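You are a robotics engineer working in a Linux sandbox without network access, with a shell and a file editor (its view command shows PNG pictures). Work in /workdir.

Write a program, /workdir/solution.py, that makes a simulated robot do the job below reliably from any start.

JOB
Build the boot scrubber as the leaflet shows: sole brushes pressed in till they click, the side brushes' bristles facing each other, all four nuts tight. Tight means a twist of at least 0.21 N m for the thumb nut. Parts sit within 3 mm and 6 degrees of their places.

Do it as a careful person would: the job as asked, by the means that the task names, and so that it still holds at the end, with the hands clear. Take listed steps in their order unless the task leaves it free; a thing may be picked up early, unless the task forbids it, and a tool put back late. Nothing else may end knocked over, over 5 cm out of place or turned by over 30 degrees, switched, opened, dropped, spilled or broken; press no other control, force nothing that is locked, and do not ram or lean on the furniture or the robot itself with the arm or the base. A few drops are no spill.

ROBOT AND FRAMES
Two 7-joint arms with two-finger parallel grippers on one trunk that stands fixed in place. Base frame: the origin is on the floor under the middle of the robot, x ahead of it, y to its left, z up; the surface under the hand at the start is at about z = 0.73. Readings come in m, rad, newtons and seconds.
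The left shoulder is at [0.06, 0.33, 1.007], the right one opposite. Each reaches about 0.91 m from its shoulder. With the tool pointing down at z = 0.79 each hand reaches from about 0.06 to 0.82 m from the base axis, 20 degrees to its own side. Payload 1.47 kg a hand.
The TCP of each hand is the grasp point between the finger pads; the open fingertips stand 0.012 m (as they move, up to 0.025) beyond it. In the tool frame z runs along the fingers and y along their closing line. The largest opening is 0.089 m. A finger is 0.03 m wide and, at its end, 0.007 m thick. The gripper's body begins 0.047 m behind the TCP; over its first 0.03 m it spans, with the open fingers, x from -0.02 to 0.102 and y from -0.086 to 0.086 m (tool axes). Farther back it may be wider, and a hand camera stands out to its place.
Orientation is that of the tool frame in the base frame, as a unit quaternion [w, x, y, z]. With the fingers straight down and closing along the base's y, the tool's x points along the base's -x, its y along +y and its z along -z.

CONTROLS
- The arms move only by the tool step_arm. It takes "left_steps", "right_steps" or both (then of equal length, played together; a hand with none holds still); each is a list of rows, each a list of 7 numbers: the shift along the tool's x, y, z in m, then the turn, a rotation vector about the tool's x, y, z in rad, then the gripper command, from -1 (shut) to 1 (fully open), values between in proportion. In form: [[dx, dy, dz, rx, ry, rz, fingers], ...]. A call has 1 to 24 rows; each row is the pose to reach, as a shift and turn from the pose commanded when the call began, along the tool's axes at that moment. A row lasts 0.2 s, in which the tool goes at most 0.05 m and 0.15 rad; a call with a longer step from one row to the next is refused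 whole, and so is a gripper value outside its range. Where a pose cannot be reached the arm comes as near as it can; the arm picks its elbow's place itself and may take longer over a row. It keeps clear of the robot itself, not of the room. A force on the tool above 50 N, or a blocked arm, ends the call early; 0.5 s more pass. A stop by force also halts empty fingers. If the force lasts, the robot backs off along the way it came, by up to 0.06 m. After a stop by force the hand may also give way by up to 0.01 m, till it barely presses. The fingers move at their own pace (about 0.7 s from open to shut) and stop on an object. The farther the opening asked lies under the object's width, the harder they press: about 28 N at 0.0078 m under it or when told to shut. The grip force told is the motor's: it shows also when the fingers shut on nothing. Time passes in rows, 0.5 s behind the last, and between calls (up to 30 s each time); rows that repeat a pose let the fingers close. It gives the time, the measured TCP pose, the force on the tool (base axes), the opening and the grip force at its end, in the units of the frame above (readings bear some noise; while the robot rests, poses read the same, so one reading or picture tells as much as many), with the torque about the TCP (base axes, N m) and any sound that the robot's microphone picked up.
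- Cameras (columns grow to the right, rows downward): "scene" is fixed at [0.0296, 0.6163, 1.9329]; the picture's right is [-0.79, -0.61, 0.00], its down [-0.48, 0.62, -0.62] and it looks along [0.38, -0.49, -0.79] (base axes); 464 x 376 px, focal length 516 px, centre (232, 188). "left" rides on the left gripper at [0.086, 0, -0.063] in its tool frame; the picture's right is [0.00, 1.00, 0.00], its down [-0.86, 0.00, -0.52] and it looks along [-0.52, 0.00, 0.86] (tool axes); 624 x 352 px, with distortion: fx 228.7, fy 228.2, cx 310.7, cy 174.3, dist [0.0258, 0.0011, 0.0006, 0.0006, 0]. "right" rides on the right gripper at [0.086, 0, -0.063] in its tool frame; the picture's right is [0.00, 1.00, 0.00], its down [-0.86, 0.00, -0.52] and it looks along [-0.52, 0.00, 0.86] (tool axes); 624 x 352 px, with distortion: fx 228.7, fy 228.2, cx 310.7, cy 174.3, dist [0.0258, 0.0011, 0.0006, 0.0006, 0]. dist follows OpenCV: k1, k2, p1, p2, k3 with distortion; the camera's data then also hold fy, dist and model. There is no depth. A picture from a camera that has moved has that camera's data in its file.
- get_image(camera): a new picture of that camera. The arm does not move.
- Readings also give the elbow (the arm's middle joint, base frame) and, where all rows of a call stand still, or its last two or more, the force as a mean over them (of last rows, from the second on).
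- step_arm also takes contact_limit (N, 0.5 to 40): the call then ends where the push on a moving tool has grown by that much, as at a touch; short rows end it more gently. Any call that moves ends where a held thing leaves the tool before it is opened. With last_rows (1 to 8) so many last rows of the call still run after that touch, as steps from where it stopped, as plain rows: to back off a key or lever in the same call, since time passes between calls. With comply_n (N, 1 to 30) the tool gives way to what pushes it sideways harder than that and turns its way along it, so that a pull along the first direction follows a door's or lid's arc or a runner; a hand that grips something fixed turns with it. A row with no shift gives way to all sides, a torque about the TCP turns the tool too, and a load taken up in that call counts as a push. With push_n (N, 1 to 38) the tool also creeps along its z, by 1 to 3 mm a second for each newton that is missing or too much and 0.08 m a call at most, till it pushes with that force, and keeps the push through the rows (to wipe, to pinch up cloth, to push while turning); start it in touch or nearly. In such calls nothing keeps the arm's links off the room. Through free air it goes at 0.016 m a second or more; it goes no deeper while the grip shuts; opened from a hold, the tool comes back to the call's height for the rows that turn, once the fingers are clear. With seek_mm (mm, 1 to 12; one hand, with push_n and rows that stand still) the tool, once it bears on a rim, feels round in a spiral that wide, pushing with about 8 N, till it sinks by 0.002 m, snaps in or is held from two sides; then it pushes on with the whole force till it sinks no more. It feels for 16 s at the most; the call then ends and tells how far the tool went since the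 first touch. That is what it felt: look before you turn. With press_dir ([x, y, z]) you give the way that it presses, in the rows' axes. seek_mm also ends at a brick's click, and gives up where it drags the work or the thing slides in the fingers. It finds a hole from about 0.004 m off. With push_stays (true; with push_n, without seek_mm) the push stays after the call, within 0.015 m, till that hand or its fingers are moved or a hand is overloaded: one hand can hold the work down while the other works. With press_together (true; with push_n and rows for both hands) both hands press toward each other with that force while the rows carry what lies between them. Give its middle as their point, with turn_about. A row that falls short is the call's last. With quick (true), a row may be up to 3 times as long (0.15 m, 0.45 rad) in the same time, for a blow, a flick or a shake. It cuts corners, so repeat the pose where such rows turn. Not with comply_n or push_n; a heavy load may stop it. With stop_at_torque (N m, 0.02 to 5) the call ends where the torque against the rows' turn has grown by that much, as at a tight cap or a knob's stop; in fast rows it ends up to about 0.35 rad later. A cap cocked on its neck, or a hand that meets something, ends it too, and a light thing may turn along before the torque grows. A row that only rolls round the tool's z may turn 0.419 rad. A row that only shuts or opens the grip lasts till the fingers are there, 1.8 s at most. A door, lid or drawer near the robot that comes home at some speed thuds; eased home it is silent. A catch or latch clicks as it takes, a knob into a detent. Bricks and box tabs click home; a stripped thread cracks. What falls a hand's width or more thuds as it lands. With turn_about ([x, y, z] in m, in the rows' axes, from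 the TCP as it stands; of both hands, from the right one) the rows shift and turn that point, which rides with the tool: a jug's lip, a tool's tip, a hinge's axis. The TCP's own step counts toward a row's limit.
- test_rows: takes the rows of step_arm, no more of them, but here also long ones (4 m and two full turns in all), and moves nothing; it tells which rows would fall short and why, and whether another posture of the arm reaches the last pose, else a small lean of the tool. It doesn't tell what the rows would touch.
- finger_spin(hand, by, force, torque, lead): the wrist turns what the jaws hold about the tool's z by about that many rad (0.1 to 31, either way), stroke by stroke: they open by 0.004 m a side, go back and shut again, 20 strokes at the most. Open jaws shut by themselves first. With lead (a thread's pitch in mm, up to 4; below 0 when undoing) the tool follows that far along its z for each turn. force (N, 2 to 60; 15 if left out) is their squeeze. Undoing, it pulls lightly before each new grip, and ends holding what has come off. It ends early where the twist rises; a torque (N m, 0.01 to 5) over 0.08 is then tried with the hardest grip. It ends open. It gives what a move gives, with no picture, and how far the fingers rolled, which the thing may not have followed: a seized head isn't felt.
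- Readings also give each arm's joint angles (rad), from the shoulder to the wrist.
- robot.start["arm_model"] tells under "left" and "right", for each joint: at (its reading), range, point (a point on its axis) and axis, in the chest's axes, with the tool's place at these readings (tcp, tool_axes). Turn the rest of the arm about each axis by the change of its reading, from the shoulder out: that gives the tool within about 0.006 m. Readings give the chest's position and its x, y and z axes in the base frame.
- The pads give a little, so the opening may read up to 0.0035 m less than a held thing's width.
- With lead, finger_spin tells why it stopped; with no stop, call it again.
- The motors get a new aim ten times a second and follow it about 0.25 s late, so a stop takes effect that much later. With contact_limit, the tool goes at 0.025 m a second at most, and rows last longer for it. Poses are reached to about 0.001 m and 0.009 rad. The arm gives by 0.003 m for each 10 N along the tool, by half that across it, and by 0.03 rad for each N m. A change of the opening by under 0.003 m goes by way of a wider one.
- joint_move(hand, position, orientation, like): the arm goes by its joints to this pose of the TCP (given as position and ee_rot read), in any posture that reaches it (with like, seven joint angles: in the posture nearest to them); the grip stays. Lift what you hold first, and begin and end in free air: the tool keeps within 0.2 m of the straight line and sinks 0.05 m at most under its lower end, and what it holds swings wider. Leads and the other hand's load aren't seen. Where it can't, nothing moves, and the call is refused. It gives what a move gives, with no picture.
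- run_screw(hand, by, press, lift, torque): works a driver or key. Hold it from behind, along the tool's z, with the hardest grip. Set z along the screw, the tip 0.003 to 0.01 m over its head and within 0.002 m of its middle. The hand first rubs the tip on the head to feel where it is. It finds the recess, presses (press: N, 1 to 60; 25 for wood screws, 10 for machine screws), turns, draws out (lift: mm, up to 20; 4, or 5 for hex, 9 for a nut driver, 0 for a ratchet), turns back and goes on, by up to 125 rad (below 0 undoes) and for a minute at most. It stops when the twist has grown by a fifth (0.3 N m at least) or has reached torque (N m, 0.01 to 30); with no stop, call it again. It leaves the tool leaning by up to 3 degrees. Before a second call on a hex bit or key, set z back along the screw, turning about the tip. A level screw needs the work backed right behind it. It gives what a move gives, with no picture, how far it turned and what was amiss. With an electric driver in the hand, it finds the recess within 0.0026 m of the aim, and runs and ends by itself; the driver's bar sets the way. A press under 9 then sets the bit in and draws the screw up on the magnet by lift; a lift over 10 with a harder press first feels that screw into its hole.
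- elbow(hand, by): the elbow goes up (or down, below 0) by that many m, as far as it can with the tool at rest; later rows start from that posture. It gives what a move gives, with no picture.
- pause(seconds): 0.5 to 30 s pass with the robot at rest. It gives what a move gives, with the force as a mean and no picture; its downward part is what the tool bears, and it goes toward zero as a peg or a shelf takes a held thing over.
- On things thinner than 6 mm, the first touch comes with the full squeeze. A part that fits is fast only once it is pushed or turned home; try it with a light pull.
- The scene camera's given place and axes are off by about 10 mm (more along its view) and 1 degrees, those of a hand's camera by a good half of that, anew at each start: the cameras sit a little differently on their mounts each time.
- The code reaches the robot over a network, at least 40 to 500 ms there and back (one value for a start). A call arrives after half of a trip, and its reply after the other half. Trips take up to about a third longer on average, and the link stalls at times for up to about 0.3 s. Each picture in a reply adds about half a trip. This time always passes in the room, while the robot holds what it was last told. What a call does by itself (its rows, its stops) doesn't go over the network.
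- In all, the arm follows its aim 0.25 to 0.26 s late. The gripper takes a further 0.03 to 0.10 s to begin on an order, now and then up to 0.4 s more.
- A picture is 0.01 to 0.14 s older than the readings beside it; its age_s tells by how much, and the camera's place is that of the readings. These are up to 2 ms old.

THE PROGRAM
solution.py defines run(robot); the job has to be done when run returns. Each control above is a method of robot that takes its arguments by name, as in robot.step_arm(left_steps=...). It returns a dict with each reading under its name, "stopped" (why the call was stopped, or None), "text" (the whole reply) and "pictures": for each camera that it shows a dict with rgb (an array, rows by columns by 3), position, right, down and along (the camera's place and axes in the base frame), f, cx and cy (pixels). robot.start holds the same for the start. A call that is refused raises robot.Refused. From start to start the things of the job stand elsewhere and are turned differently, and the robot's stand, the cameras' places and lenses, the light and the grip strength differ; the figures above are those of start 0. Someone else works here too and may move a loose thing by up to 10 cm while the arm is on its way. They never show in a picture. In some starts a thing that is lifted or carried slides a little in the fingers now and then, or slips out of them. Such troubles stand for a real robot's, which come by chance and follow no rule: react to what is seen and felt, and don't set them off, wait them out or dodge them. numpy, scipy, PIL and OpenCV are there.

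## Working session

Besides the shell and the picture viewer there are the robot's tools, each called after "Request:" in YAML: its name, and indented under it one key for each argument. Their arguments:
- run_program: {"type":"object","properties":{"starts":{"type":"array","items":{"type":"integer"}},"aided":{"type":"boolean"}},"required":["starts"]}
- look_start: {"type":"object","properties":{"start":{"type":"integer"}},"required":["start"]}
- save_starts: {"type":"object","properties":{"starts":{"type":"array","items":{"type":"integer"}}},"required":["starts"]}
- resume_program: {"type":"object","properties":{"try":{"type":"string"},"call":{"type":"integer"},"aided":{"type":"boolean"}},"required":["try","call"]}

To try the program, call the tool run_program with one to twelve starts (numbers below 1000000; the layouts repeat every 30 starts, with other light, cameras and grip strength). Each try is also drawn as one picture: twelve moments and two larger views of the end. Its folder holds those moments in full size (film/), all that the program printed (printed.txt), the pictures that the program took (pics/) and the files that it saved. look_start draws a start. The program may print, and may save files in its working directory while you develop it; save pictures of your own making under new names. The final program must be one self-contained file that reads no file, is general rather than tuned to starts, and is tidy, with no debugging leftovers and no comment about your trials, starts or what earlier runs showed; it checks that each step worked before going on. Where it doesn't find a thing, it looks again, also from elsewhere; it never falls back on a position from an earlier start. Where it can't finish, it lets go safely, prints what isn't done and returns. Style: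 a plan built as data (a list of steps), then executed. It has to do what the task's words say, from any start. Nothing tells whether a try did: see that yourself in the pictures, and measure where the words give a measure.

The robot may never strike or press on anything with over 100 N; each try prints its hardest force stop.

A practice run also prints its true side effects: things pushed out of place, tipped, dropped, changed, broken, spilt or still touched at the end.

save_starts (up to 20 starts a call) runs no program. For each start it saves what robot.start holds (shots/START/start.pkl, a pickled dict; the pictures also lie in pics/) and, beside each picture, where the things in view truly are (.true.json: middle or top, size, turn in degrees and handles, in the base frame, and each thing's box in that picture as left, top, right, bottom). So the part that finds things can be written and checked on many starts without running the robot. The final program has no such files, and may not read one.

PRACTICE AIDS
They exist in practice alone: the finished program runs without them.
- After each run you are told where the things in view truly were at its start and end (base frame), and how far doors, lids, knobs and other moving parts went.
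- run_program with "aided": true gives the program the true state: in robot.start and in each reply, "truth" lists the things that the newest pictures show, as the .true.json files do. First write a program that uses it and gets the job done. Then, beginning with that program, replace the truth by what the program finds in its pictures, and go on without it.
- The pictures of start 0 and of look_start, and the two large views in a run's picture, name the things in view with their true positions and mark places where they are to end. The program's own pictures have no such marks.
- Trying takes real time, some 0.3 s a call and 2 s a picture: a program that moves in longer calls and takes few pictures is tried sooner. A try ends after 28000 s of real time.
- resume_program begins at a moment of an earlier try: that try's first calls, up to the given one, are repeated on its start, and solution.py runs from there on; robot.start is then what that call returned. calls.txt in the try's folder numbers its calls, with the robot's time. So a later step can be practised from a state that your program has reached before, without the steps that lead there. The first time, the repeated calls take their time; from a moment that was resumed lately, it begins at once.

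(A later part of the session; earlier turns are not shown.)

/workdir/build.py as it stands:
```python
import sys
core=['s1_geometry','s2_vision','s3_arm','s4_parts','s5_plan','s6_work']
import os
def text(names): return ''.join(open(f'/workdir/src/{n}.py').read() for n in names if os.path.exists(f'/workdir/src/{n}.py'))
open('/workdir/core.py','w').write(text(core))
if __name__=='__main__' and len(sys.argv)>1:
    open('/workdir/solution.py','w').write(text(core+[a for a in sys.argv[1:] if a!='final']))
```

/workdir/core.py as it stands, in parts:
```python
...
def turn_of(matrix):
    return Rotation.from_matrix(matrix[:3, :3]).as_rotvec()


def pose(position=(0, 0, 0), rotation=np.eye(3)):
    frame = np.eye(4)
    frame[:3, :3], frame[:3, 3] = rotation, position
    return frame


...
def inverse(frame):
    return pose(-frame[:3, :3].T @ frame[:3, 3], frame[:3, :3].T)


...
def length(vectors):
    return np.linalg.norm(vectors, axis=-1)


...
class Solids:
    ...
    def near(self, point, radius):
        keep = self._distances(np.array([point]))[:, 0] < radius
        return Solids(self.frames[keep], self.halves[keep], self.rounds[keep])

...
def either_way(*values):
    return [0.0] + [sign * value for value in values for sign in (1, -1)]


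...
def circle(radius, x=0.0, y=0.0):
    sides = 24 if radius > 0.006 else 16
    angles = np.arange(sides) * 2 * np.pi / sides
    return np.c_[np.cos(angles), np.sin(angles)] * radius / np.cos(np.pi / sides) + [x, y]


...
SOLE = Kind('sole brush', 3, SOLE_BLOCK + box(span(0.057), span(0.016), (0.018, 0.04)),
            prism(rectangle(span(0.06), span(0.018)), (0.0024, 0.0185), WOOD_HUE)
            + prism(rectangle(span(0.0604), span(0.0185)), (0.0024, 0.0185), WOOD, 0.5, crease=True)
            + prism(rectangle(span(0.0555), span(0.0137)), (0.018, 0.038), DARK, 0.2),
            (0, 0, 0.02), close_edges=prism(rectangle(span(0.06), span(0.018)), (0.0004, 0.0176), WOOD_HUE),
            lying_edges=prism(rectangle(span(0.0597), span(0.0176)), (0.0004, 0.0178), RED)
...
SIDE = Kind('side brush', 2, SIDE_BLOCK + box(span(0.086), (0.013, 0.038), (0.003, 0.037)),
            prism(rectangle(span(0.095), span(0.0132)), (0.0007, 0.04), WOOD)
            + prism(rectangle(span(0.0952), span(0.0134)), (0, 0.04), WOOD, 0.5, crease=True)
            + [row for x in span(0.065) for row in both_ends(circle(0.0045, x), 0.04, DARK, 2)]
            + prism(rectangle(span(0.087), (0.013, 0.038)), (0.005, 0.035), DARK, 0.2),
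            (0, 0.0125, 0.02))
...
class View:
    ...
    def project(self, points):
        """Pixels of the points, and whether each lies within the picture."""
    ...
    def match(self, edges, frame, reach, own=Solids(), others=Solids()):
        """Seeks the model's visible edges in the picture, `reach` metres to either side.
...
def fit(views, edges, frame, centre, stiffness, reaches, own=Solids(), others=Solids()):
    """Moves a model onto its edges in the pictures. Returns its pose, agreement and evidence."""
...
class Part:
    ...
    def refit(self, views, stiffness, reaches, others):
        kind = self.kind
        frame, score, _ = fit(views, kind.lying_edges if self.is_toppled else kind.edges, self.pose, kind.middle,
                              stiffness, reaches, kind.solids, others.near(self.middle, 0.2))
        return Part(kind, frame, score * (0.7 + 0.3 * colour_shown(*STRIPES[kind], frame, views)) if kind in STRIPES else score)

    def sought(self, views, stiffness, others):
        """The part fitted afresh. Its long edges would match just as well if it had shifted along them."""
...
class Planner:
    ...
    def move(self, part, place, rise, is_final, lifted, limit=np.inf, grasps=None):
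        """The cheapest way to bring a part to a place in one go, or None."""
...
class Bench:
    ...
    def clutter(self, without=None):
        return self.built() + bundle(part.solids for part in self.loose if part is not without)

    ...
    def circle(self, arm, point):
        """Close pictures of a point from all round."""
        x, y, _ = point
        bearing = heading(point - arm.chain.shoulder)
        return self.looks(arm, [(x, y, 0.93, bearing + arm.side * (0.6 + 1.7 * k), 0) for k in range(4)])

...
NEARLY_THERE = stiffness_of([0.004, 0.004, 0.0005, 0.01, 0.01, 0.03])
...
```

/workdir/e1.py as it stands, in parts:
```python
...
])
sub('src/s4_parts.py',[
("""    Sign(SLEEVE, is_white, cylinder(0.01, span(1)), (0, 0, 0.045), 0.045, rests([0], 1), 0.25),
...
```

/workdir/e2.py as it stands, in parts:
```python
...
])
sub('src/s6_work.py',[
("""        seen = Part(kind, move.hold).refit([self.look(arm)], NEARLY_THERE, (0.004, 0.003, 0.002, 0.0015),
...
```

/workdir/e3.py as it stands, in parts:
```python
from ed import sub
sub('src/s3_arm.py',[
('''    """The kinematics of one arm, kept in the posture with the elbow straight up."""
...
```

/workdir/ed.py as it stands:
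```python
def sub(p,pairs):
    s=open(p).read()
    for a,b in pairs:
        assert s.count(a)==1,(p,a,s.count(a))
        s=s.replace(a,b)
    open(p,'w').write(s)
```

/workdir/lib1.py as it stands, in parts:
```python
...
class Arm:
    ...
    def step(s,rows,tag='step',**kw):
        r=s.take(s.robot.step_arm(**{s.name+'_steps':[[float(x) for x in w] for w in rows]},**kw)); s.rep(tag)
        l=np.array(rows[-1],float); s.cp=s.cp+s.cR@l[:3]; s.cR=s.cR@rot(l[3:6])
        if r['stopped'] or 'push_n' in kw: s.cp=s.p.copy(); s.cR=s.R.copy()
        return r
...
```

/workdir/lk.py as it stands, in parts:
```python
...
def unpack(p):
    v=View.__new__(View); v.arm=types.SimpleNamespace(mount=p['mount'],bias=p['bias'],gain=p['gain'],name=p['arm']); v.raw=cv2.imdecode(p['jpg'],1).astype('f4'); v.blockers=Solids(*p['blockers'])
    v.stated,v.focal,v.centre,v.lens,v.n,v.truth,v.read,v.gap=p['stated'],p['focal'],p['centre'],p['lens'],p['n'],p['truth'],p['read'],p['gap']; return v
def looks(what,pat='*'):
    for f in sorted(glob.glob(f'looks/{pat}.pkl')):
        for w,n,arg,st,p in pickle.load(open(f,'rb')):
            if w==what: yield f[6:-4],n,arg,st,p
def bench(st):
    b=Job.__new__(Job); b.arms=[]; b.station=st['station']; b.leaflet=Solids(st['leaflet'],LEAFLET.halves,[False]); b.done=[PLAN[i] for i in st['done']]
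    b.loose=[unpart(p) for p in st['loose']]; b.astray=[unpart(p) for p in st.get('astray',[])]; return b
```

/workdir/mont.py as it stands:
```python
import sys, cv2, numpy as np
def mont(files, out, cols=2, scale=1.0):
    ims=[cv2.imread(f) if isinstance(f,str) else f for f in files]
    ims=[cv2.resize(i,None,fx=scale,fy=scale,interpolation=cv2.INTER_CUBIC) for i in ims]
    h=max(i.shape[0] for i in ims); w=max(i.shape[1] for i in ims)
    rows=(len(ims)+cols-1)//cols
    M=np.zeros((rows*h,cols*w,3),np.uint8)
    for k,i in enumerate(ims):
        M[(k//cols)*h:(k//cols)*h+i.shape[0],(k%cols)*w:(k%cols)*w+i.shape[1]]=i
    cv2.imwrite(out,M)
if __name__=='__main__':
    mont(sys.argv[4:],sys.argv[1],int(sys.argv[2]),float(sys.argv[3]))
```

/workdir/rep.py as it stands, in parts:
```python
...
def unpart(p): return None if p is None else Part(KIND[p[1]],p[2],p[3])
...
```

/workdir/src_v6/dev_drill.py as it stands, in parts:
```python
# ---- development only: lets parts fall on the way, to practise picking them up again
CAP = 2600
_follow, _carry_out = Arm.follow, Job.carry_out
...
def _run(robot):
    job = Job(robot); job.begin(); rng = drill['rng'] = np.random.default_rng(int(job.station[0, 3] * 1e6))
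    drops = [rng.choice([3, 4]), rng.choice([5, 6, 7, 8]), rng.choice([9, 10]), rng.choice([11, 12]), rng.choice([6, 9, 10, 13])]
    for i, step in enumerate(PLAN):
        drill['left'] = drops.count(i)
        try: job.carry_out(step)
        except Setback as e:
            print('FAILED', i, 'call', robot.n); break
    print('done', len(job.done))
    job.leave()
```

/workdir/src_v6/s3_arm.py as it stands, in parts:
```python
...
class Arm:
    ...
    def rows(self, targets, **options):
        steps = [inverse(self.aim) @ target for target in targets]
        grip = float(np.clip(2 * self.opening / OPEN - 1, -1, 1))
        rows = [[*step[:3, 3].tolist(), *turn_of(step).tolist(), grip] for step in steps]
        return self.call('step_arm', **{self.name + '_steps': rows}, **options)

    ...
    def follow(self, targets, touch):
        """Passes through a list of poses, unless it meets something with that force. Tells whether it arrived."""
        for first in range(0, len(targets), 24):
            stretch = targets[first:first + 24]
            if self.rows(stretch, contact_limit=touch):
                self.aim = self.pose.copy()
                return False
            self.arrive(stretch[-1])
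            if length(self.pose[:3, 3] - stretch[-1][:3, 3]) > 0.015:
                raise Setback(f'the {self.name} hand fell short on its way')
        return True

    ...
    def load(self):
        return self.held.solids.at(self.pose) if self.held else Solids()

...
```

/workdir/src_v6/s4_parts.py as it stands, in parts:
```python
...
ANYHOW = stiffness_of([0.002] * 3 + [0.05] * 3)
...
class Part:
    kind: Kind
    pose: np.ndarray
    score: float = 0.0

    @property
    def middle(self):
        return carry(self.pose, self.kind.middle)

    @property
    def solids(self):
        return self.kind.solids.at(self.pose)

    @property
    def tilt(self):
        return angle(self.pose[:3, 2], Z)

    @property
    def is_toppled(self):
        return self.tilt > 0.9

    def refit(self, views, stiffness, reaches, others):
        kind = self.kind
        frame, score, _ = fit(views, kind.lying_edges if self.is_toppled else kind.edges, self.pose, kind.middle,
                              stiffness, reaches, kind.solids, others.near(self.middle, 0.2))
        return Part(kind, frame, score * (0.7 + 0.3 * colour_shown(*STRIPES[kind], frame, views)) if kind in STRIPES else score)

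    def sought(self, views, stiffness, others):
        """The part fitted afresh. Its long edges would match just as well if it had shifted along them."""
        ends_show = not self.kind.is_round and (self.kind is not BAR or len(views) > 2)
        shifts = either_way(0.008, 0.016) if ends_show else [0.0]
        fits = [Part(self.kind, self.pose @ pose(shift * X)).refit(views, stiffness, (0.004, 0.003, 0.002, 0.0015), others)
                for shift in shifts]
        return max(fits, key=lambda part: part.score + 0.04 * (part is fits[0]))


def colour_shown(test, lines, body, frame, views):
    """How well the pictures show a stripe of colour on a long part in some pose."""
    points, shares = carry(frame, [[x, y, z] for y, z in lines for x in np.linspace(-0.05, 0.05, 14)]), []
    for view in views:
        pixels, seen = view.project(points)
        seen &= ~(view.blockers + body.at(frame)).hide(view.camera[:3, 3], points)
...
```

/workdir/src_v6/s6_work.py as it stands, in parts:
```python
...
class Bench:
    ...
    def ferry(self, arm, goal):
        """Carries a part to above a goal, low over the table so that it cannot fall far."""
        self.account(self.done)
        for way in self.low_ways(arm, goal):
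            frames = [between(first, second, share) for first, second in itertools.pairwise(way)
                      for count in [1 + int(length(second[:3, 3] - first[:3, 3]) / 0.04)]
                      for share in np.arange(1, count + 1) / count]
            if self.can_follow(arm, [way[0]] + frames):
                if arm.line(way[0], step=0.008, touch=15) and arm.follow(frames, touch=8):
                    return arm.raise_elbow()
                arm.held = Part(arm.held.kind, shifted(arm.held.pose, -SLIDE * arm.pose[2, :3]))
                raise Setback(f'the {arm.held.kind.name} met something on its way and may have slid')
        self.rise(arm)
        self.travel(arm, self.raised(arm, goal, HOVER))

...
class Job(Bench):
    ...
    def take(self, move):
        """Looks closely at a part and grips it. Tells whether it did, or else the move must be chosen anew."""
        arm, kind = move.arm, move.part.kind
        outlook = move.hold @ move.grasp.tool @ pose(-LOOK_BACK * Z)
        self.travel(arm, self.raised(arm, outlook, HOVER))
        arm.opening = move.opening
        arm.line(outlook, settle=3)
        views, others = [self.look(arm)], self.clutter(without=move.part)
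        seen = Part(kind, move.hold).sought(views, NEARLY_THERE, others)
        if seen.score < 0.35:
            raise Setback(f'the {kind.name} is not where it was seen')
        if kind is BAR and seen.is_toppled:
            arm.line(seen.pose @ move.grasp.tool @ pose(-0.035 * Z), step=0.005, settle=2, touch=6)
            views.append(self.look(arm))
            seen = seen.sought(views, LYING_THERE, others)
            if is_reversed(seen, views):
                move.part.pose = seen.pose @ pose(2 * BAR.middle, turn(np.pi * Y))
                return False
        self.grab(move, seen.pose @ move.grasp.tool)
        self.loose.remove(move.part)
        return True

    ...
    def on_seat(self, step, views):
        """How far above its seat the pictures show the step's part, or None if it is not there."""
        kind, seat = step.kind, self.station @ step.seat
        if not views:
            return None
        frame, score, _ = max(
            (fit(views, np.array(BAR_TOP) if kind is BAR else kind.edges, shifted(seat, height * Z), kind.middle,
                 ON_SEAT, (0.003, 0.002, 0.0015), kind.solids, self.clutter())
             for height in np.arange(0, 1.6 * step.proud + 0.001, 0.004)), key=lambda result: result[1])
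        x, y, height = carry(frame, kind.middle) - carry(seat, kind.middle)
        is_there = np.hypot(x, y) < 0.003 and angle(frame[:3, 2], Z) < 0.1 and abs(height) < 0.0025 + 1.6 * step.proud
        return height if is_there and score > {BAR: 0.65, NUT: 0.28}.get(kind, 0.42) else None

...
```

View /workdir/v/a.png

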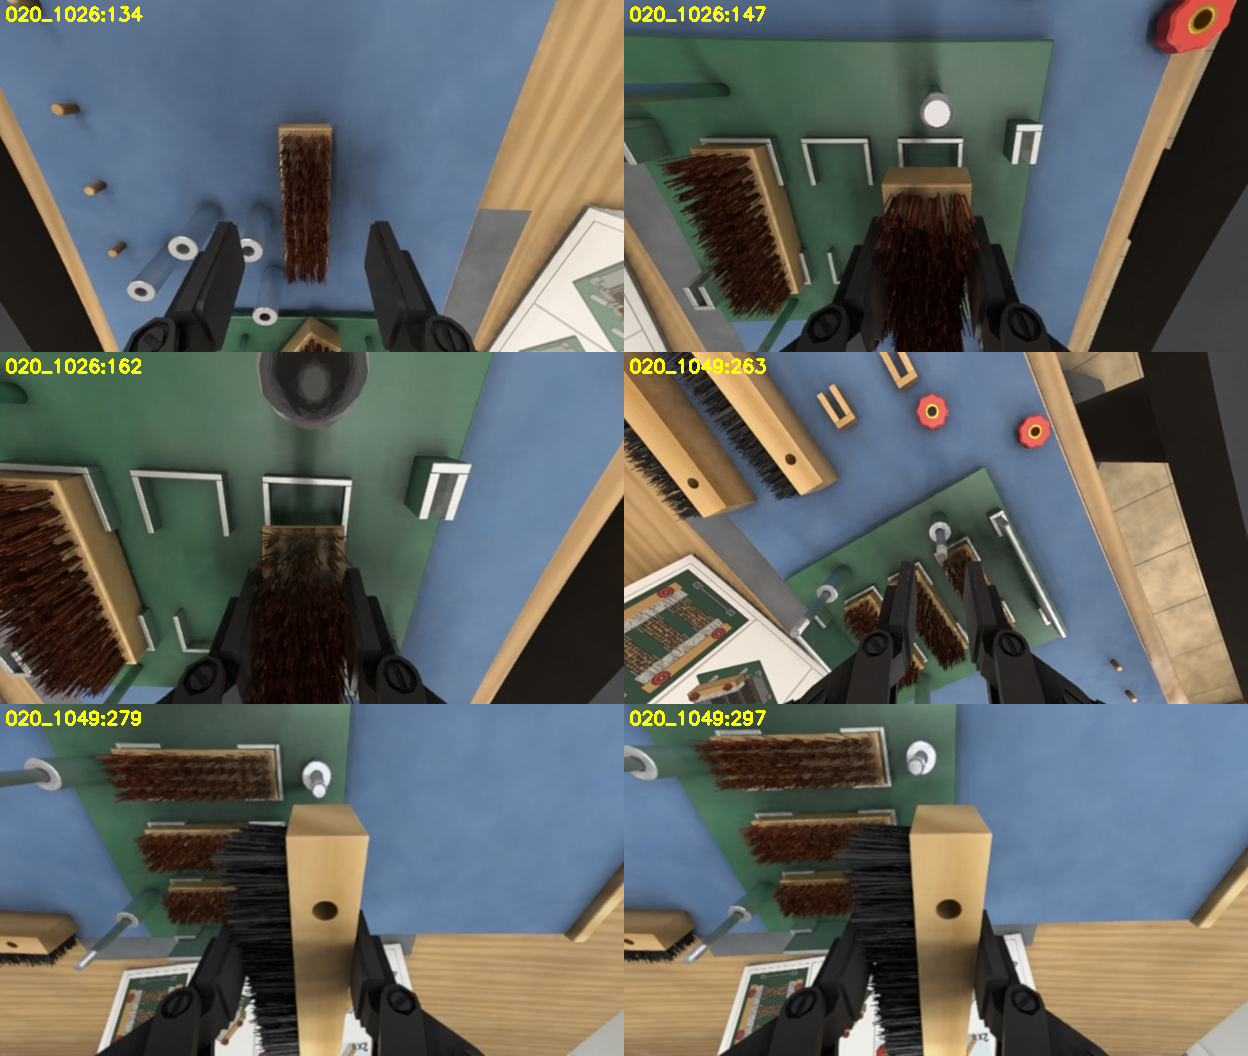

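```bash
cd /workdir; cat rep.py t_take.py mklooks.py lk.py; ls runs/020_start1049 runs/020_start1049/pics | head -20
```

```text
"""replay helpers for executor logs"""
from off import *
KIND={k.name:k for k in KINDS}
def unpart(p): return None if p is None else Part(KIND[p[1]],p[2],p[3])
def events(folder):
    """yields (n, name, args, state, views so far)"""
    log=pickle.load(open(f'{folder}/rec.pkl','rb'))
    class R: start=log[0][2]
    arms=[Arm(R,n) for n in ('left','right')]; views=[]; n=0; out=[]
    for name,kw,rep,t in log:
        if name=='note':
            st=kw[2]
            for a,s in zip(arms,st['arms']): a.mount,a.bias,a.gain=s['mount'],np.r_[s['bias'],0,0,0][:6],s['gain']
            out.append((n,kw[0],kw[1],st,len(views))); continue
        if name!='start': n+=1
        if 'left_position' in rep:
            for a in arms: a.read(rep)
        for a in arms:
            if a.name in rep['pictures']:
                p=dict(rep['pictures'][a.name]); p['rgb']=cv2.imdecode(p['rgb'],1)
                v=View(a,p,arms[0].solids()+arms[1].solids()); v.raw=v.raw.astype('u1'); v.truth=rep.get('truth'); v.n=n; v.gap=a.gap; v.read=a.pose; views.append(v)
    return out,views,arms
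View.rgb=property(lambda v:v.raw*v.arm.gain)
_col=View.colours
def colours(self,pixels):
    return np.minimum(cv2.remap(self.raw.astype('f4') if self.raw.dtype==np.uint8 else self.raw,pixels.astype(np.float32),None,cv2.INTER_LINEAR,borderMode=cv2.BORDER_REPLICATE)*self.arm.gain,255*self.arm.gain.min())
View.colours=colours
def true_of(v,kind,near):
    c=[t for t in v.truth or [] if t['name']==NAME[kind.name]]
    return min(c,key=lambda t:length(near-t['centre'])) if c else None
def regards(folder):
    ev,views,arms=events(folder); first=None
    for n,name,args,st,k in ev:
        if name=='<take': first=[unpart(a['held']) for a in st['arms'] if a['held']][0]
        if name=='<regard': yield views[k-1],first,[unpart(a['held']) for a in st['arms'] if a['held']][0],st
"""errors of the believed pose at each take: survey estimate, close look"""
from rep import *
import sys,glob
for f in sorted(glob.glob(f'runs/{sys.argv[1]}*/rec.pkl')):
    ev,views,arms=events(f[:-8]); out=[]
    for i,(n,name,args,st,k) in enumerate(ev):
        if name=='>take': mv=args[0]; k0=k
        if name=='<take' and any(a['held'] for a in st['arms']):
            part=unpart(mv[2]); a=[a for a in st['arms'] if a['held']][0]; h=unpart(a['held']); b=Part(h.kind,a['pose']@h.pose)
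            t=true_of(views[k0],h.kind,b.middle)
            if t is None: continue
            e0=(part.middle-t['centre'])@b.pose[:3,:3]*1e3; e1=(b.middle-t['centre'])@b.pose[:3,:3]*1e3
            if np.abs(e1).max()>2.2: out.append('%d %s %s->%s t%d'%(n,h.kind.name[:3],e0.round().astype(int),e1.round().astype(int),t['tilt']))
    print(f[5:-8],' | '.join(out))
"""stores close looks (take) and seat checks (on_seat), with truth"""
from rep import *
import sys,glob,os
def pack(v): return dict(arm=v.arm.name,jpg=cv2.imencode('.png',v.raw)[1],mount=v.arm.mount,bias=v.arm.bias,gain=v.arm.gain,blockers=(v.blockers.frames,v.blockers.halves,v.blockers.rounds),stated=v.stated,focal=v.focal,centre=v.centre,lens=v.lens,n=v.n,truth=v.truth,read=v.read,gap=v.gap)
os.makedirs('looks',exist_ok=True)
for f in sorted(x for g in sys.argv[1:] for x in glob.glob(f'runs/{g}*/rec.pkl')):
    ev,views,arms=events(f[:-8]); out=[]
    for i,(n,name,args,st,k) in enumerate(ev):
        if name=='>take' and k<len(views) and views[k].n<n+14: out.append(('take',n,args[0],st,pack(views[k])))
        if name=='>on_seat' and len(args[1])==1: out.append(('seat',n,args[0][1],st,pack(views[k-1])))
        if name=='>regard' and k<len(views): out.append(('regard',n,args[0],st,pack(views[k])))
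    pickle.dump(out,open('looks/'+f[5:-8].replace('start','')+'.pkl','wb'))
from rep import *
import glob,types
def unpack(p):
    v=View.__new__(View); v.arm=types.SimpleNamespace(mount=p['mount'],bias=p['bias'],gain=p['gain'],name=p['arm']); v.raw=cv2.imdecode(p['jpg'],1).astype('f4'); v.blockers=Solids(*p['blockers'])
    v.stated,v.focal,v.centre,v.lens,v.n,v.truth,v.read,v.gap=p['stated'],p['focal'],p['centre'],p['lens'],p['n'],p['truth'],p['read'],p['gap']; return v
def looks(what,pat='*'):
    for f in sorted(glob.glob(f'looks/{pat}.pkl')):
        for w,n,arg,st,p in pickle.load(open(f,'rb')):
            if w==what: yield f[6:-4],n,arg,st,p
def bench(st):
    b=Job.__new__(Job); b.arms=[]; b.station=st['station']; b.leaflet=Solids(st['leaflet'],LEAFLET.halves,[False]); b.done=[PLAN[i] for i in st['done']]
    b.loose=[unpart(p) for p in st['loose']]; b.astray=[unpart(p) for p in st.get('astray',[])]; return b
runs/020_start1049:
calls.txt
film
film.png
pics
printed.txt
rec.pkl
solution.py

runs/020_start1049/pics:
000_left.json
000_left.png
000_right.json
000_right.png
000_scene.json
000_scene.png
006_left.json
006_left.png
008_left.json
008_left.png
```

```bash
cd /workdir; export OMP_NUM_THREADS=1 OPENBLAS_NUM_THREADS=1; python mklooks.py 020; cat > t_close.py <<'E'
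"""survey -> close look differences, in the part's axes"""
from lk import *
import sys,collections
D=collections.defaultdict(list)
for run,n,mv,st,p in looks('take',sys.argv[1]):
    b=bench(st); v=unpack(p); part=unpart(mv[2]); k=part.kind
    own=min((q for q in b.loose if q.kind is k),key=lambda q:length(q.middle-part.middle))
    a=Part(k,mv[3]); s=a.sought([v],NEARLY_THERE,b.clutter(without=own))
    e=(s.middle-a.middle)@a.pose[:3,:3]*1e3; r=turn_of(inverse(a.pose)@s.pose)
    D[k.name].append(e)
    if np.abs(e).max()>1.8: print(run,v.n,k.name,e.round(1),np.degrees(r).round(1),'score %.2f survey %.2f'%(s.score,part.score))
for k,e in D.items(): print(k,len(e),np.median(np.abs(e),0).round(2),np.quantile(np.abs(e),.9,0).round(2))
E
python t_close.py '020*'; cat show.py | head -40
```

```text
020_1027 111 mud bar [-1.9  0.2  0.1] [ 0.  -0.   0.8] score 0.43 survey 0.76
020_1029 112 mud bar [-2.  -0.3  0. ] [ 0.1 -0.4  0.7] score 0.54 survey 0.74
020_1029 140 mud bar [-2.2 -0.8  0.1] [-0.  -0.3  0.3] score 0.49 survey 0.74
020_1031 155 mud bar [-2.3 -0.7  0.1] [-0.3 -0.3  0.4] score 0.50 survey 0.71
020_1032 110 mud bar [-2.3  0.5  0.1] [ 0.1 -0.5 -0.3] score 0.49 survey 0.72
020_1032 138 mud bar [-2.3  0.4  0.1] [-0.1 -0.2  0.1] score 0.57 survey 0.70
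020_1038 140 mud bar [-2.2 -1.1  0.1] [-0.2 -0.2  0. ] score 0.61 survey 0.67
020_1041 165 mud bar [-1.8 -1.   0.1] [-0.1 -0.1 -0. ] score 0.67 survey 0.72
020_1045 67 sole brush [-15.8   0.8   0. ] [ 0.   0.  -0.9] score 0.17 survey 0.75
020_1045 140 mud bar [-2.   0.9  0.1] [ 0.1 -0.3 -0.3] score 0.53 survey 0.74
020_1049 141 mud bar [-1.8 -0.2  0.1] [ 0.2 -0.3  0.7] score 0.49 survey 0.73
020_1049 268 side brush [ 4.2 -3.2  0. ] [-0.   0.2  0. ] score 0.50 survey 0.89
sole brush 43 [0.42 0.34 0.37] [0.75 0.74 0.48]
mud bar 25 [1.51 0.54 0.1 ] [2.28 0.9  0.13]
sleeve 50 [0.31 0.22 0.02] [0.65 0.53 0.05]
side brush 28 [0.22 0.24 0.11] [0.53 1.02 0.26]
thumb nut 64 [0.24 0.27 0.02] [0.5  0.62 0.05]
import pickle,cv2,sys
from mont import mont
def im(f): 
    i=cv2.cvtColor(pickle.load(open(f,'rb'))['pic']['rgb'],cv2.COLOR_RGB2BGR)
    return i
if __name__=='__main__':
    mont([im(f) for f in sys.argv[4:]],sys.argv[1],int(sys.argv[2]),float(sys.argv[3]))
```

```bash
cd /workdir; export OMP_NUM_THREADS=1 OPENBLAS_NUM_THREADS=1; grep -n "def " off.py; cat > t_c2.py <<'E'
from lk import *
from mont import mont
ims=[]
for run,n,mv,st,p in looks('take','020_1049'):
    if p['n']!=268: continue
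    b=bench(st); v=unpack(p); part=unpart(mv[2]); k=part.kind
    own=min((q for q in b.loose if q.kind is k),key=lambda q:length(q.middle-part.middle)); o=b.clutter(without=own)
    a=Part(k,mv[3]); print(a.middle)
    for dx in either_way(.008,.016):
      for dy in either_way(.005,.01):
        s=Part(k,a.pose@pose([dx,dy,0])).refit([v],NEARLY_THERE,(0.004, 0.003, 0.002, 0.0015),o)
        print(dx,dy,((s.middle-a.middle)@a.pose[:3,:3]*1e3).round(1),np.degrees(turn_of(inverse(a.pose)@s.pose)).round(1),round(s.score,2))
    s=a.sought([v],NEARLY_THERE,o)
    for q in (a,s):
        im=cv2.resize(v.raw.astype('u1')[...,::-1],None,fx=2,fy=2,interpolation=cv2.INTER_CUBIC)
        pts=v.match(k.edges,q.pose,.002,k.solids,o)[0]
        for x in v.project(pts)[0]: cv2.circle(im,tuple(np.rint(x*2+.5).astype(int).tolist()),1,(0,255,0),-1)
        ims.append(im)
mont(ims,'v/a.png',1,1)
E
python t_c2.py
```

```text
6:def load(folder):
11:def views_of(folder):
26:def draw(v,items,scale=2,reach=.002):
34:def wire(im,v,solids,scale=2,col=(255,0,255)):
43:def calibrated(folder):
47:def bgr(rgb): return np.clip(rgb,0,255).astype('u1')[...,::-1].copy()
48:def crop(v,P,items,half=.03,size=380):
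[ 0.5476 -0.2843  0.762 ]
0.0 0.0 [ 4.2 -3.2  0. ] [-0.   0.2  0. ] 0.5
0.0 0.005 [4.6 7.4 0.1] [-0.   0.3 -3.8] 0.06
0.0 -0.005 [ 4.2 -3.3  0. ] [-0.   0.2  0. ] 0.5
0.0 0.01 [-3.2 12.  -0. ] [ 0.  -0.2  2. ] 0.05
0.0 -0.01 [ 3.9 -5.1 -0.1] [-0.  -0.1 -0.9] 0.17
0.008 0.0 [ 8.4 -3.2  0.1] [0.  0.3 0. ] 0.49
0.008 0.005 [9.2 7.2 0.1] [-0.   0.2 -1.5] 0.06
0.008 -0.005 [ 8.5 -3.2  0.1] [-0.   0.3  0. ] 0.48
0.008 0.01 [9.2 7.2 0.1] [ 0.   0.3 -1.5] 0.05
0.008 -0.01 [ 8.7 -8.5  0.1] [0.  0.2 0.3] 0.06
-0.008 0.0 [-7.6 -3.3  0. ] [-0.   0.2  0. ] 0.47
-0.008 0.005 [-5.8  5.3 -0. ] [-0.  -0.1 -2.8] 0.04
-0.008 -0.005 [-7.6 -3.3  0. ] [-0.1  0.2  0. ] 0.47
-0.008 0.01 [-5.9 10.7  0.1] [-0.   0.2  1.7] 0.05
-0.008 -0.01 [-7.3 -3.7  0. ] [-0.1  0.  -0.2] 0.36
0.016 0.0 [16.2 -3.2  0. ] [-0.   0.2  0. ] 0.44
0.016 0.005 [15.9  1.8  0. ] [ 0.  -0.  -0.5] 0.01
0.016 -0.005 [16.2 -3.2  0. ] [-0.   0.2  0. ] 0.45
0.016 0.01 [15.4 14.2 -0. ] [-0.   0.   0.1] 0.07
0.016 -0.01 [15.9 -3.3 -0. ] [-0.1  0.   0.1] 0.44
-0.016 0.0 [-15.5  -3.3   0.1] [-0.   0.2  0. ] 0.47
-0.016 0.005 [-15.4   9.4   0. ] [-0.   0.  -0.3] 0.05
-0.016 -0.005 [-15.5  -3.3   0. ] [-0.1  0.2  0.1] 0.47
-0.016 0.01 [-16.3  11.9  -0. ] [-0. -0.  2.] 0.08
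-0.016 -0.01 [-15.6  -5.   -0. ] [-0.1 -0.   1.3] 0.1
```

View /workdir/v/a.png

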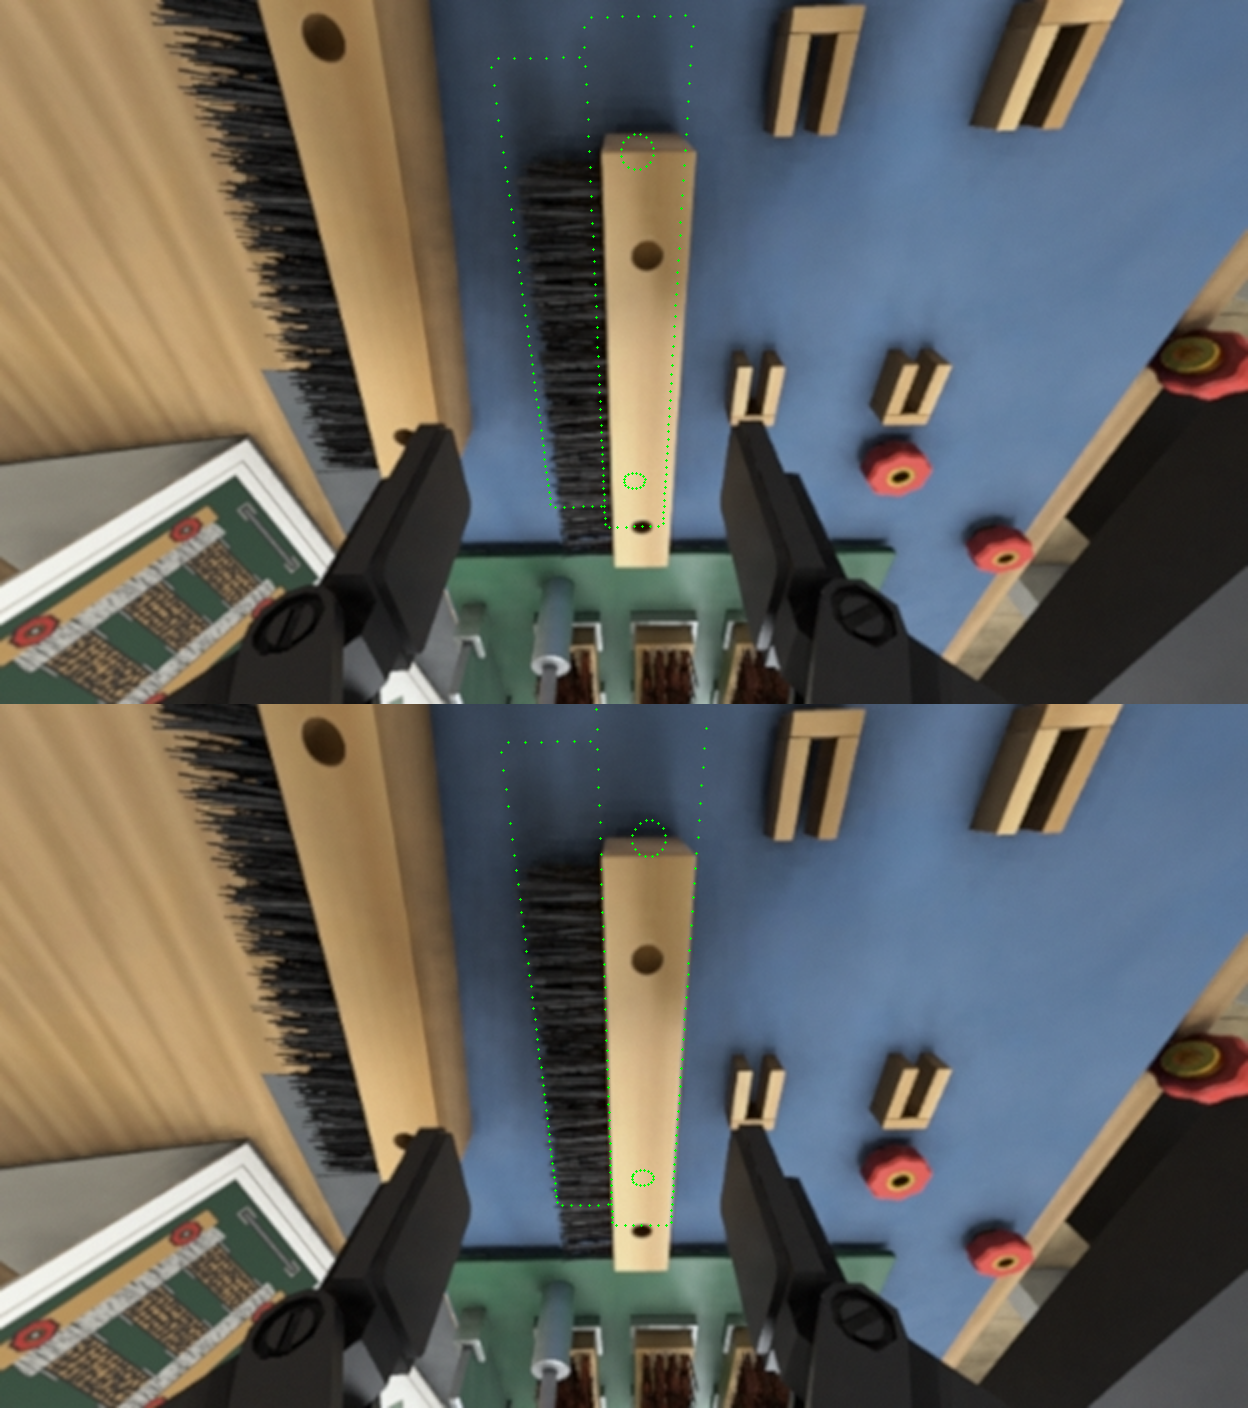

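```bash
cd /workdir; export OMP_NUM_THREADS=1 OPENBLAS_NUM_THREADS=1; ls looks | tr '\n' ' '; cat > t_c3.py <<'E'
from lk import *
import sys,collections
D=collections.defaultdict(list)
for run,n,mv,st,p in looks('take',sys.argv[1]):
    part=unpart(mv[2]); k=part.kind
    b=bench(st); v=unpack(p)
    own=min((q for q in b.loose if q.kind is k),key=lambda q:length(q.middle-part.middle)); o=b.clutter(without=own)
    a=Part(k,mv[3]); s=a.sought([v],NEARLY_THERE,o)
    e=k.lying_edges if s.is_toppled else k.edges
    _,se,ev=fit([v],e[np.abs(e[:,3])<.7],s.pose,k.middle,NEARLY_THERE,(),k.solids,o)
    D[k.name].append((round(se,2),round(ev),round(float(s.score),2),f'{run[1:]}:{v.n}'+'T'*s.is_toppled))
for k,e in D.items(): print(k,len(e),'median',np.median([x[:3] for x in e],0)); print('  ',sorted(e)[:14]); print('  by score',sorted(e,key=lambda x:x[2])[:10])
E
python t_c3.py '0[12]*'
```

```text
013_13.pkl 013_15.pkl 013_16.pkl 013_23.pkl 013_32.pkl 013_34.pkl 013_40.pkl 013_52.pkl 013_57.pkl 014_0.pkl 014_2.pkl 014_22.pkl 014_27.pkl 015_60.pkl 015_62.pkl 015_71.pkl 015_80.pkl 019_100.pkl 019_104.pkl 019_107.pkl 019_112.pkl 019_114.pkl 019_123.pkl 019_125.pkl 019_139.pkl 019_146.pkl 019_150.pkl 019_158.pkl 019_71.pkl 020_1020.pkl 020_1021.pkl 020_1026.pkl 020_1027.pkl 020_1029.pkl 020_1031.pkl 020_1032.pkl 020_1038.pkl 020_1041.pkl 020_1045.pkl 020_1048.pkl 020_1049.pkl sole brush 119 median [ 0.73 15.    0.66]
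   [(0.0, 12, 0.0, '20_1026:85'), (0.0, 15, 0.0, '15_62:252'), (0.02, 12, 0.0, '19_112:43'), (0.12, 18, 0.34, '19_150:90'), (0.16, 15, 0.05, '13_15:55'), (0.18, 3, 0.62, '13_23:87'), (0.22, 12, 0.17, '20_1045:67'), (0.24, 31, 0.39, '13_15:105T'), (0.52, 19, 0.58, '19_146:92'), (0.54, 19, 0.59, '13_32:83'), (0.62, 24, 0.57, '13_13:85'), (0.64, 15, 0.64, '20_1026:112'), (0.65, 12, 0.64, '19_150:44'), (0.66, 15, 0.48, '15_62:322')]
  by score [(0.0, 15, 0.0, '15_62:252'), (0.02, 12, 0.0, '19_112:43'), (0.0, 12, 0.0, '20_1026:85'), (0.16, 15, 0.05, '13_15:55'), (0.22, 12, 0.17, '20_1045:67'), (0.12, 18, 0.34, '19_150:90'), (0.24, 31, 0.39, '13_15:105T'), (0.66, 15, 0.48, '15_62:322'), (0.72, 19, 0.53, '13_40:119'), (0.62, 24, 0.57, '13_13:85')]
mud bar 85 median [ 0.47 39.    0.54]
   [(0.23, 60, 0.43, '14_0:43'), (0.24, 39, 0.39, '15_60:155'), (0.27, 52, 0.49, '20_1029:140'), (0.28, 52, 0.55, '13_32:103'), (0.29, 32, 0.49, '13_23:163'), (0.29, 37, 0.47, '19_123:110'), (0.29, 40, 0.44, '19_150:138'), (0.29, 57, 0.61, '13_52:127'), (0.31, 53, 0.51, '13_32:128'), (0.33, 58, 0.54, '19_107:153'), (0.34, 40, 0.47, '14_2:42'), (0.35, 26, 0.47, '19_100:159'), (0.36, 43, 0.5, '20_1021:170'), (0.37, 34, 0.45, '13_34:133')]
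  by score [(0.24, 39, 0.39, '15_60:155'), (0.23, 60, 0.43, '14_0:43'), (0.47, 50, 0.43, '20_1027:111'), (0.5, 55, 0.44, '13_40:159'), (0.45, 56, 0.44, '19_114:110'), (0.29, 40, 0.44, '19_150:138'), (0.37, 34, 0.45, '13_34:133'), (0.46, 55, 0.45, '13_40:139'), (0.72, 36, 0.45, '15_60:198'), (0.66, 59, 0.45, '19_104:106')]
sleeve 135 median [ 0.81 20.    0.87]
   [(0.72, 19, 0.69, '19_146:344T'), (0.72, 20, 0.83, '19_71:333'), (0.77, 20, 0.85, '19_146:233'), (0.77, 20, 0.86, '13_13:150'), (0.78, 20, 0.86, '19_107:260'), (0.78, 20, 0.87, '13_13:168'), (0.78, 20, 0.87, '19_150:299'), (0.79, 20, 0.81, '19_125:214'), (0.79, 20, 0.82, '20_1038:230'), (0.79, 20, 0.83, '19_114:426'), (0.79, 20, 0.83, '19_125:194'), (0.79, 20, 0.84, '13_16:227'), (0.79, 20, 0.84, '19_139:283'), (0.79, 20, 0.84, '20_1031:232')]
  by score [(0.72, 19, 0.69, '19_146:344T'), (0.79, 20, 0.81, '19_125:214'), (0.82, 34, 0.82, '20_1031:316T'), (0.79, 20, 0.82, '20_1038:230'), (0.79, 20, 0.83, '19_114:426'), (0.79, 20, 0.83, '19_125:194'), (0.72, 20, 0.83, '19_71:333'), (0.79, 20, 0.84, '13_16:227'), (0.8, 20, 0.84, '13_23:238'), (0.82, 20, 0.84, '13_34:155')]
side brush 100 median [ 0.79 49.    0.85]
   [(0.18, 41, 0.5, '20_1049:268'), (0.62, 61, 0.72, '19_123:369'), (0.68, 46, 0.78, '20_1041:302'), (0.7, 46, 0.81, '13_23:335'), (0.71, 41, 0.8, '20_1041:278'), (0.72, 48, 0.7, '19_71:360'), (0.73, 47, 0.78, '13_23:284'), (0.73, 48, 0.74, '20_1029:283'), (0.73, 49, 0.86, '19_107:485'), (0.74, 41, 0.85, '13_32:234'), (0.74, 43, 0.81, '19_112:238'), (0.74, 48, 0.81, '19_146:468'), (0.74, 50, 0.83, '13_16:277'), (0.74, 55, 0.86, '19_123:411')]
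  by score [(0.18, 41, 0.5, '20_1049:268'), (0.72, 48, 0.7, '19_71:360'), (0.62, 61, 0.72, '19_123:369'), (0.81, 54, 0.73, '20_1026:473'), (0.73, 48, 0.74, '20_1029:283'), (0.73, 47, 0.78, '13_23:284'), (0.77, 48, 0.78, '19_71:423'), (0.68, 46, 0.78, '20_1041:302'), (0.77, 46, 0.79, '13_32:264'), (0.77, 54, 0.8, '13_57:253')]
thumb nut 185 median [ 0.71 39.    0.7 ]
   [(0.47, 42, 0.58, '20_1048:436T'), (0.54, 34, 0.58, '13_34:363T'), (0.57, 39, 0.57, '13_16:443'), (0.57, 39, 0.58, '13_23:505'), (0.58, 39, 0.56, '19_146:741'), (0.58, 39, 0.62, '13_16:523'), (0.59, 35, 0.56, '19_125:596'), (0.6, 39, 0.6, '13_16:465'), (0.61, 34, 0.62, '19_71:634'), (0.61, 34, 0.62, '20_1026:684'), (0.61, 39, 0.6, '19_71:702'), (0.61, 39, 0.61, '13_23:543'), (0.62, 39, 0.61, '13_23:484'), (0.62, 39, 0.63, '13_34:343')]
  by score [(0.59, 35, 0.56, '19_125:596'), (0.58, 39, 0.56, '19_146:741'), (0.57, 39, 0.57, '13_16:443'), (0.57, 39, 0.58, '13_23:505'), (0.54, 34, 0.58, '13_34:363T'), (0.47, 42, 0.58, '20_1048:436T'), (0.6, 39, 0.6, '13_16:465'), (0.61, 39, 0.6, '19_71:702'), (0.62, 39, 0.61, '13_23:484'), (0.61, 39, 0.61, '13_23:543')]
```

```bash
cd /workdir; export OMP_NUM_THREADS=1 OPENBLAS_NUM_THREADS=1; python - <<'E'
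from ed import sub
sub('src/s4_parts.py',[("""        return max(fits, key=lambda part: part.score + 0.04 * (part is fits[0]))
""","""        return max(fits, key=lambda part: part.score + 0.04 * (part is fits[0]))

    def lacks_ends(self, views, others):
        \"\"\"Whether the pictures ought to show a brush's ends and do not.\"\"\"
        _, score, evidence = fit(views, self.edges[np.abs(self.edges[:, 3]) < 0.7], self.pose, self.kind.middle, ANYHOW, (),
                                 self.kind.solids, others)
        return self.kind in (SOLE, SIDE) and score < 0.3 and evidence > 10
"""),("""    def refit(self, views, stiffness, reaches, others):
        kind = self.kind
        frame, score, _ = fit(views, kind.lying_edges if self.is_toppled else kind.edges, self.pose, kind.middle,
                              stiffness, reaches, kind.solids, others.near(self.middle, 0.2))
""","""    @property
    def edges(self):
        return self.kind.lying_edges if self.is_toppled else self.kind.edges

    def refit(self, views, stiffness, reaches, others):
        kind = self.kind
        frame, score, _ = fit(views, self.edges, self.pose, kind.middle, stiffness, reaches, kind.solids,
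                              others.near(self.middle, 0.2))
""")])
sub('src/s6_work.py',[("if seen.score < 0.35:","if seen.score < 0.35 or (move.is_final and seen.lacks_ends(views, others)):"),
("abs(height) < 0.0025 + 1.6 * step.proud","-0.004 < height < 0.0025 + 1.6 * step.proud")])
sub('src/s3_arm.py',[('''        """Passes through a list of poses, unless it meets something with that force. Tells whether it arrived."""
        for first in range(0, len(targets), 24):
            stretch = targets[first:first + 24]
            if self.rows(stretch, contact_limit=touch):
''','''        """Passes through a list of poses, unless it meets that force or its grip narrows. Tells whether it arrived."""
        for first in range(0, len(targets), 24):
            stretch, gap = targets[first:first + 24], self.gap
            if self.rows(stretch, contact_limit=touch) or self.gap < gap - 0.003:
''')])
sub('src/s6_work.py',[("met something on its way and may have slid","has slid, or met something on its way")])
sub('src/dev_drill.py',[("drops = [rng.choice([3, 4]), rng.choice([5, 6, 7, 8]), rng.choice([9, 10]), rng.choice([11, 12]), rng.choice([6, 9, 10, 13])]","drops = [rng.choice([0, 1, 2]), rng.choice([3, 4]), rng.choice([5, 6, 7, 8]), rng.choice([9, 10]), rng.choice([11, 12, 13])]"),("CAP = 2600","CAP = 3000")])
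E
python dump.py 020_start1021 170 178 | cut -c1-200; python dump.py 020_start1021 325 331 | cut -c1-200; python - <<'E'
import pickle,glob,numpy as np
# where natural slips happened, and where the part was found afterwards
for f in sorted(glob.glob('runs/020*/rec.pkl')):
    n=0; pend=None
    for name,kw,rep,t in pickle.load(open(f,'rb')):
        if name!='note': n+=name!='start'; continue
        st=kw[2]
        if kw[0]=='!bring' and 'slipped' in kw[1]:
            a=[a for a in st['arms'] if a['held']][0]; pend=(n,a['held'][1],(a['pose']@a['held'][2])[:3,3],[p[2][:3,3] for p in st['loose']])
        if kw[0]=='<find_loose' and pend:
            S=np.linalg.inv(st['station'])
            new=[p for p in st['loose'] if all(np.linalg.norm(p[2][:3,3]-q)>.004 for q in pend[3])]
            print(f[5:-8],pend[0],pend[1],(S[:3]@np.r_[pend[2],1]).round(3),'->',[(p[1],(S[:3]@p[2][:,3]).round(3).tolist(),round(np.degrees(np.arccos(min(1,p[2][2,2])))),round(float(p[3]),2)) for p in new]); pend=None
E
```

```text
170 pic right
171 step_ r 368.6 [ 480.7 -254.7  827.4] F [-0.4  0.9  0.3] g29.5 {'contact_limit': 6} 
172 step_ r 371.0 [ 480.2 -255.4  792.4] F [ 0.1  0.3 -0.3] g29.5 {'contact_limit': 6} 
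173 step_ r 372.1 [ 480.3 -255.4  792.5] F [-1.1  0.   0.7] g5.9  
    <take  
    >insert  
    >bring  
174 step_ r 374.4 [ 480.9 -255.2  824.1] F [-1.  -0.2  0.2] g0.0 {'contact_limit': 15} 
175 step_ r 375.4 [ 480.9 -255.3  823.7] F [ 0.  -0.2  0.2] g0.0 {'contact_limit': 8} stopped in row 1 (right hand): the held thing left the tool; the commanded pose is now the measured one
    !bring the part slipped from the right hand 
    !insert the part slipped from the right hand 
    >take_stock  
176 step_ r 377.2 [ 480.  -255.1  906.1] F [0.1 0.7 0.5] g0.0  
    >survey  
    >tour  
177 step_ l 378.5 [ 300.1  359.5 1220.3] F [-0.1 -0.4  0.1] g88.6  
178 joint r 383.2 [ 300.1 -359.4 1220.2] F [0.7 0.4 1. ] g0.0  
325 pic right
326 step_ r 745.7 [ 547.  -235.2  816.2] F [-0.3  0.8  0.6] g74.7 {'contact_limit': 6} 
327 step_ r 748.1 [ 548.4 -234.5  782.7] F [0.7 1.7 0.6] g74.7 {'contact_limit': 6} 
328 step_ r 749.9 [ 547.9 -234.7  783.3] F [ 0.5 -0.3 -0.5] g50.8  
    <take  
    >insert  
    >bring  
329 step_ r 752.0 [ 547.6 -234.9  801.7] F [-0.3  0.  -2.3] g50.8 {'contact_limit': 15} 
330 step_ r 756.0 [ 551.6 -211.4  846.3] F [0.7 0.  0.7] g0.0 {'contact_limit': 8} stopped in row 11 (right hand): the held thing left the tool; the commanded pose is now the measured one
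    !bring the part slipped from the right hand 
    !insert the part slipped from the right hand 
    >take_stock  
331 step_ r 757.6 [ 551.9 -211.7  905.2] F [ 0.   0.1 -0.5] g0.0  
    >survey  
    >tour  
020_start1020 464 thumb nut [-0.006 -0.3    0.758] -> [('thumb nut', [-0.022, -0.315, 0.742], 0, 0.88)]
020_start1021 175 mud bar [-0.035 -0.3    0.773] -> [('mud bar', [-0.034, -0.3, 0.742], 0, 0.69)]
020_start1021 330 side brush [ 0.027 -0.264  0.805] -> [('side brush', [0.017, -0.273, 0.742], 0, 0.87)]
020_start1021 445 thumb nut [-0.15  -0.239  0.761] -> [('thumb nut', [-0.154, -0.263, 0.742], 0, 0.87)]
020_start1026 50 sole brush [-0.014  0.05   0.808] -> [('sole brush', [-0.016, 0.065, 0.756], 9, 0.58)]
020_start1026 229 sole brush [-0.157  0.002  0.79 ] -> [('sole brush', [-0.166, -0.002, 0.742], 0, 0.71)]
020_start1026 538 thumb nut [-0.142 -0.281  0.761] -> [('thumb nut', [-0.142, -0.289, 0.742], 0, 0.87)]
020_start1031 280 sleeve [-0.079  0.117  0.821] -> [('sleeve', [-0.067, 0.139, 0.752], 90, 0.83)]
020_start1041 392 thumb nut [-0.142 -0.372  0.772] -> [('thumb nut', [-0.142, -0.372, 0.742], 0, 0.85)]
020_start1048 216 sleeve [-0.105  0.201  0.759] -> [('sleeve', [-0.122, 0.209, 0.742], 0, 0.94)]
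```

```bash
cd /workdir; export OMP_NUM_THREADS=1 OPENBLAS_NUM_THREADS=1; python build.py dev_rec dev_nospin dev_drill && python -c "import solution" && python - <<'E'
from lk import *
for run,n,mv,st,p in looks('take','020_104[59]'):
    part=unpart(mv[2]); k=part.kind; b=bench(st); v=unpack(p)
    own=min((q for q in b.loose if q.kind is k),key=lambda q:length(q.middle-part.middle)); o=b.clutter(without=own)
    s=Part(k,mv[3]).sought([v],NEARLY_THERE,o)
    if s.lacks_ends([v],o): print(run,v.n)
E
```

```text
020_1045 67
020_1049 268
```

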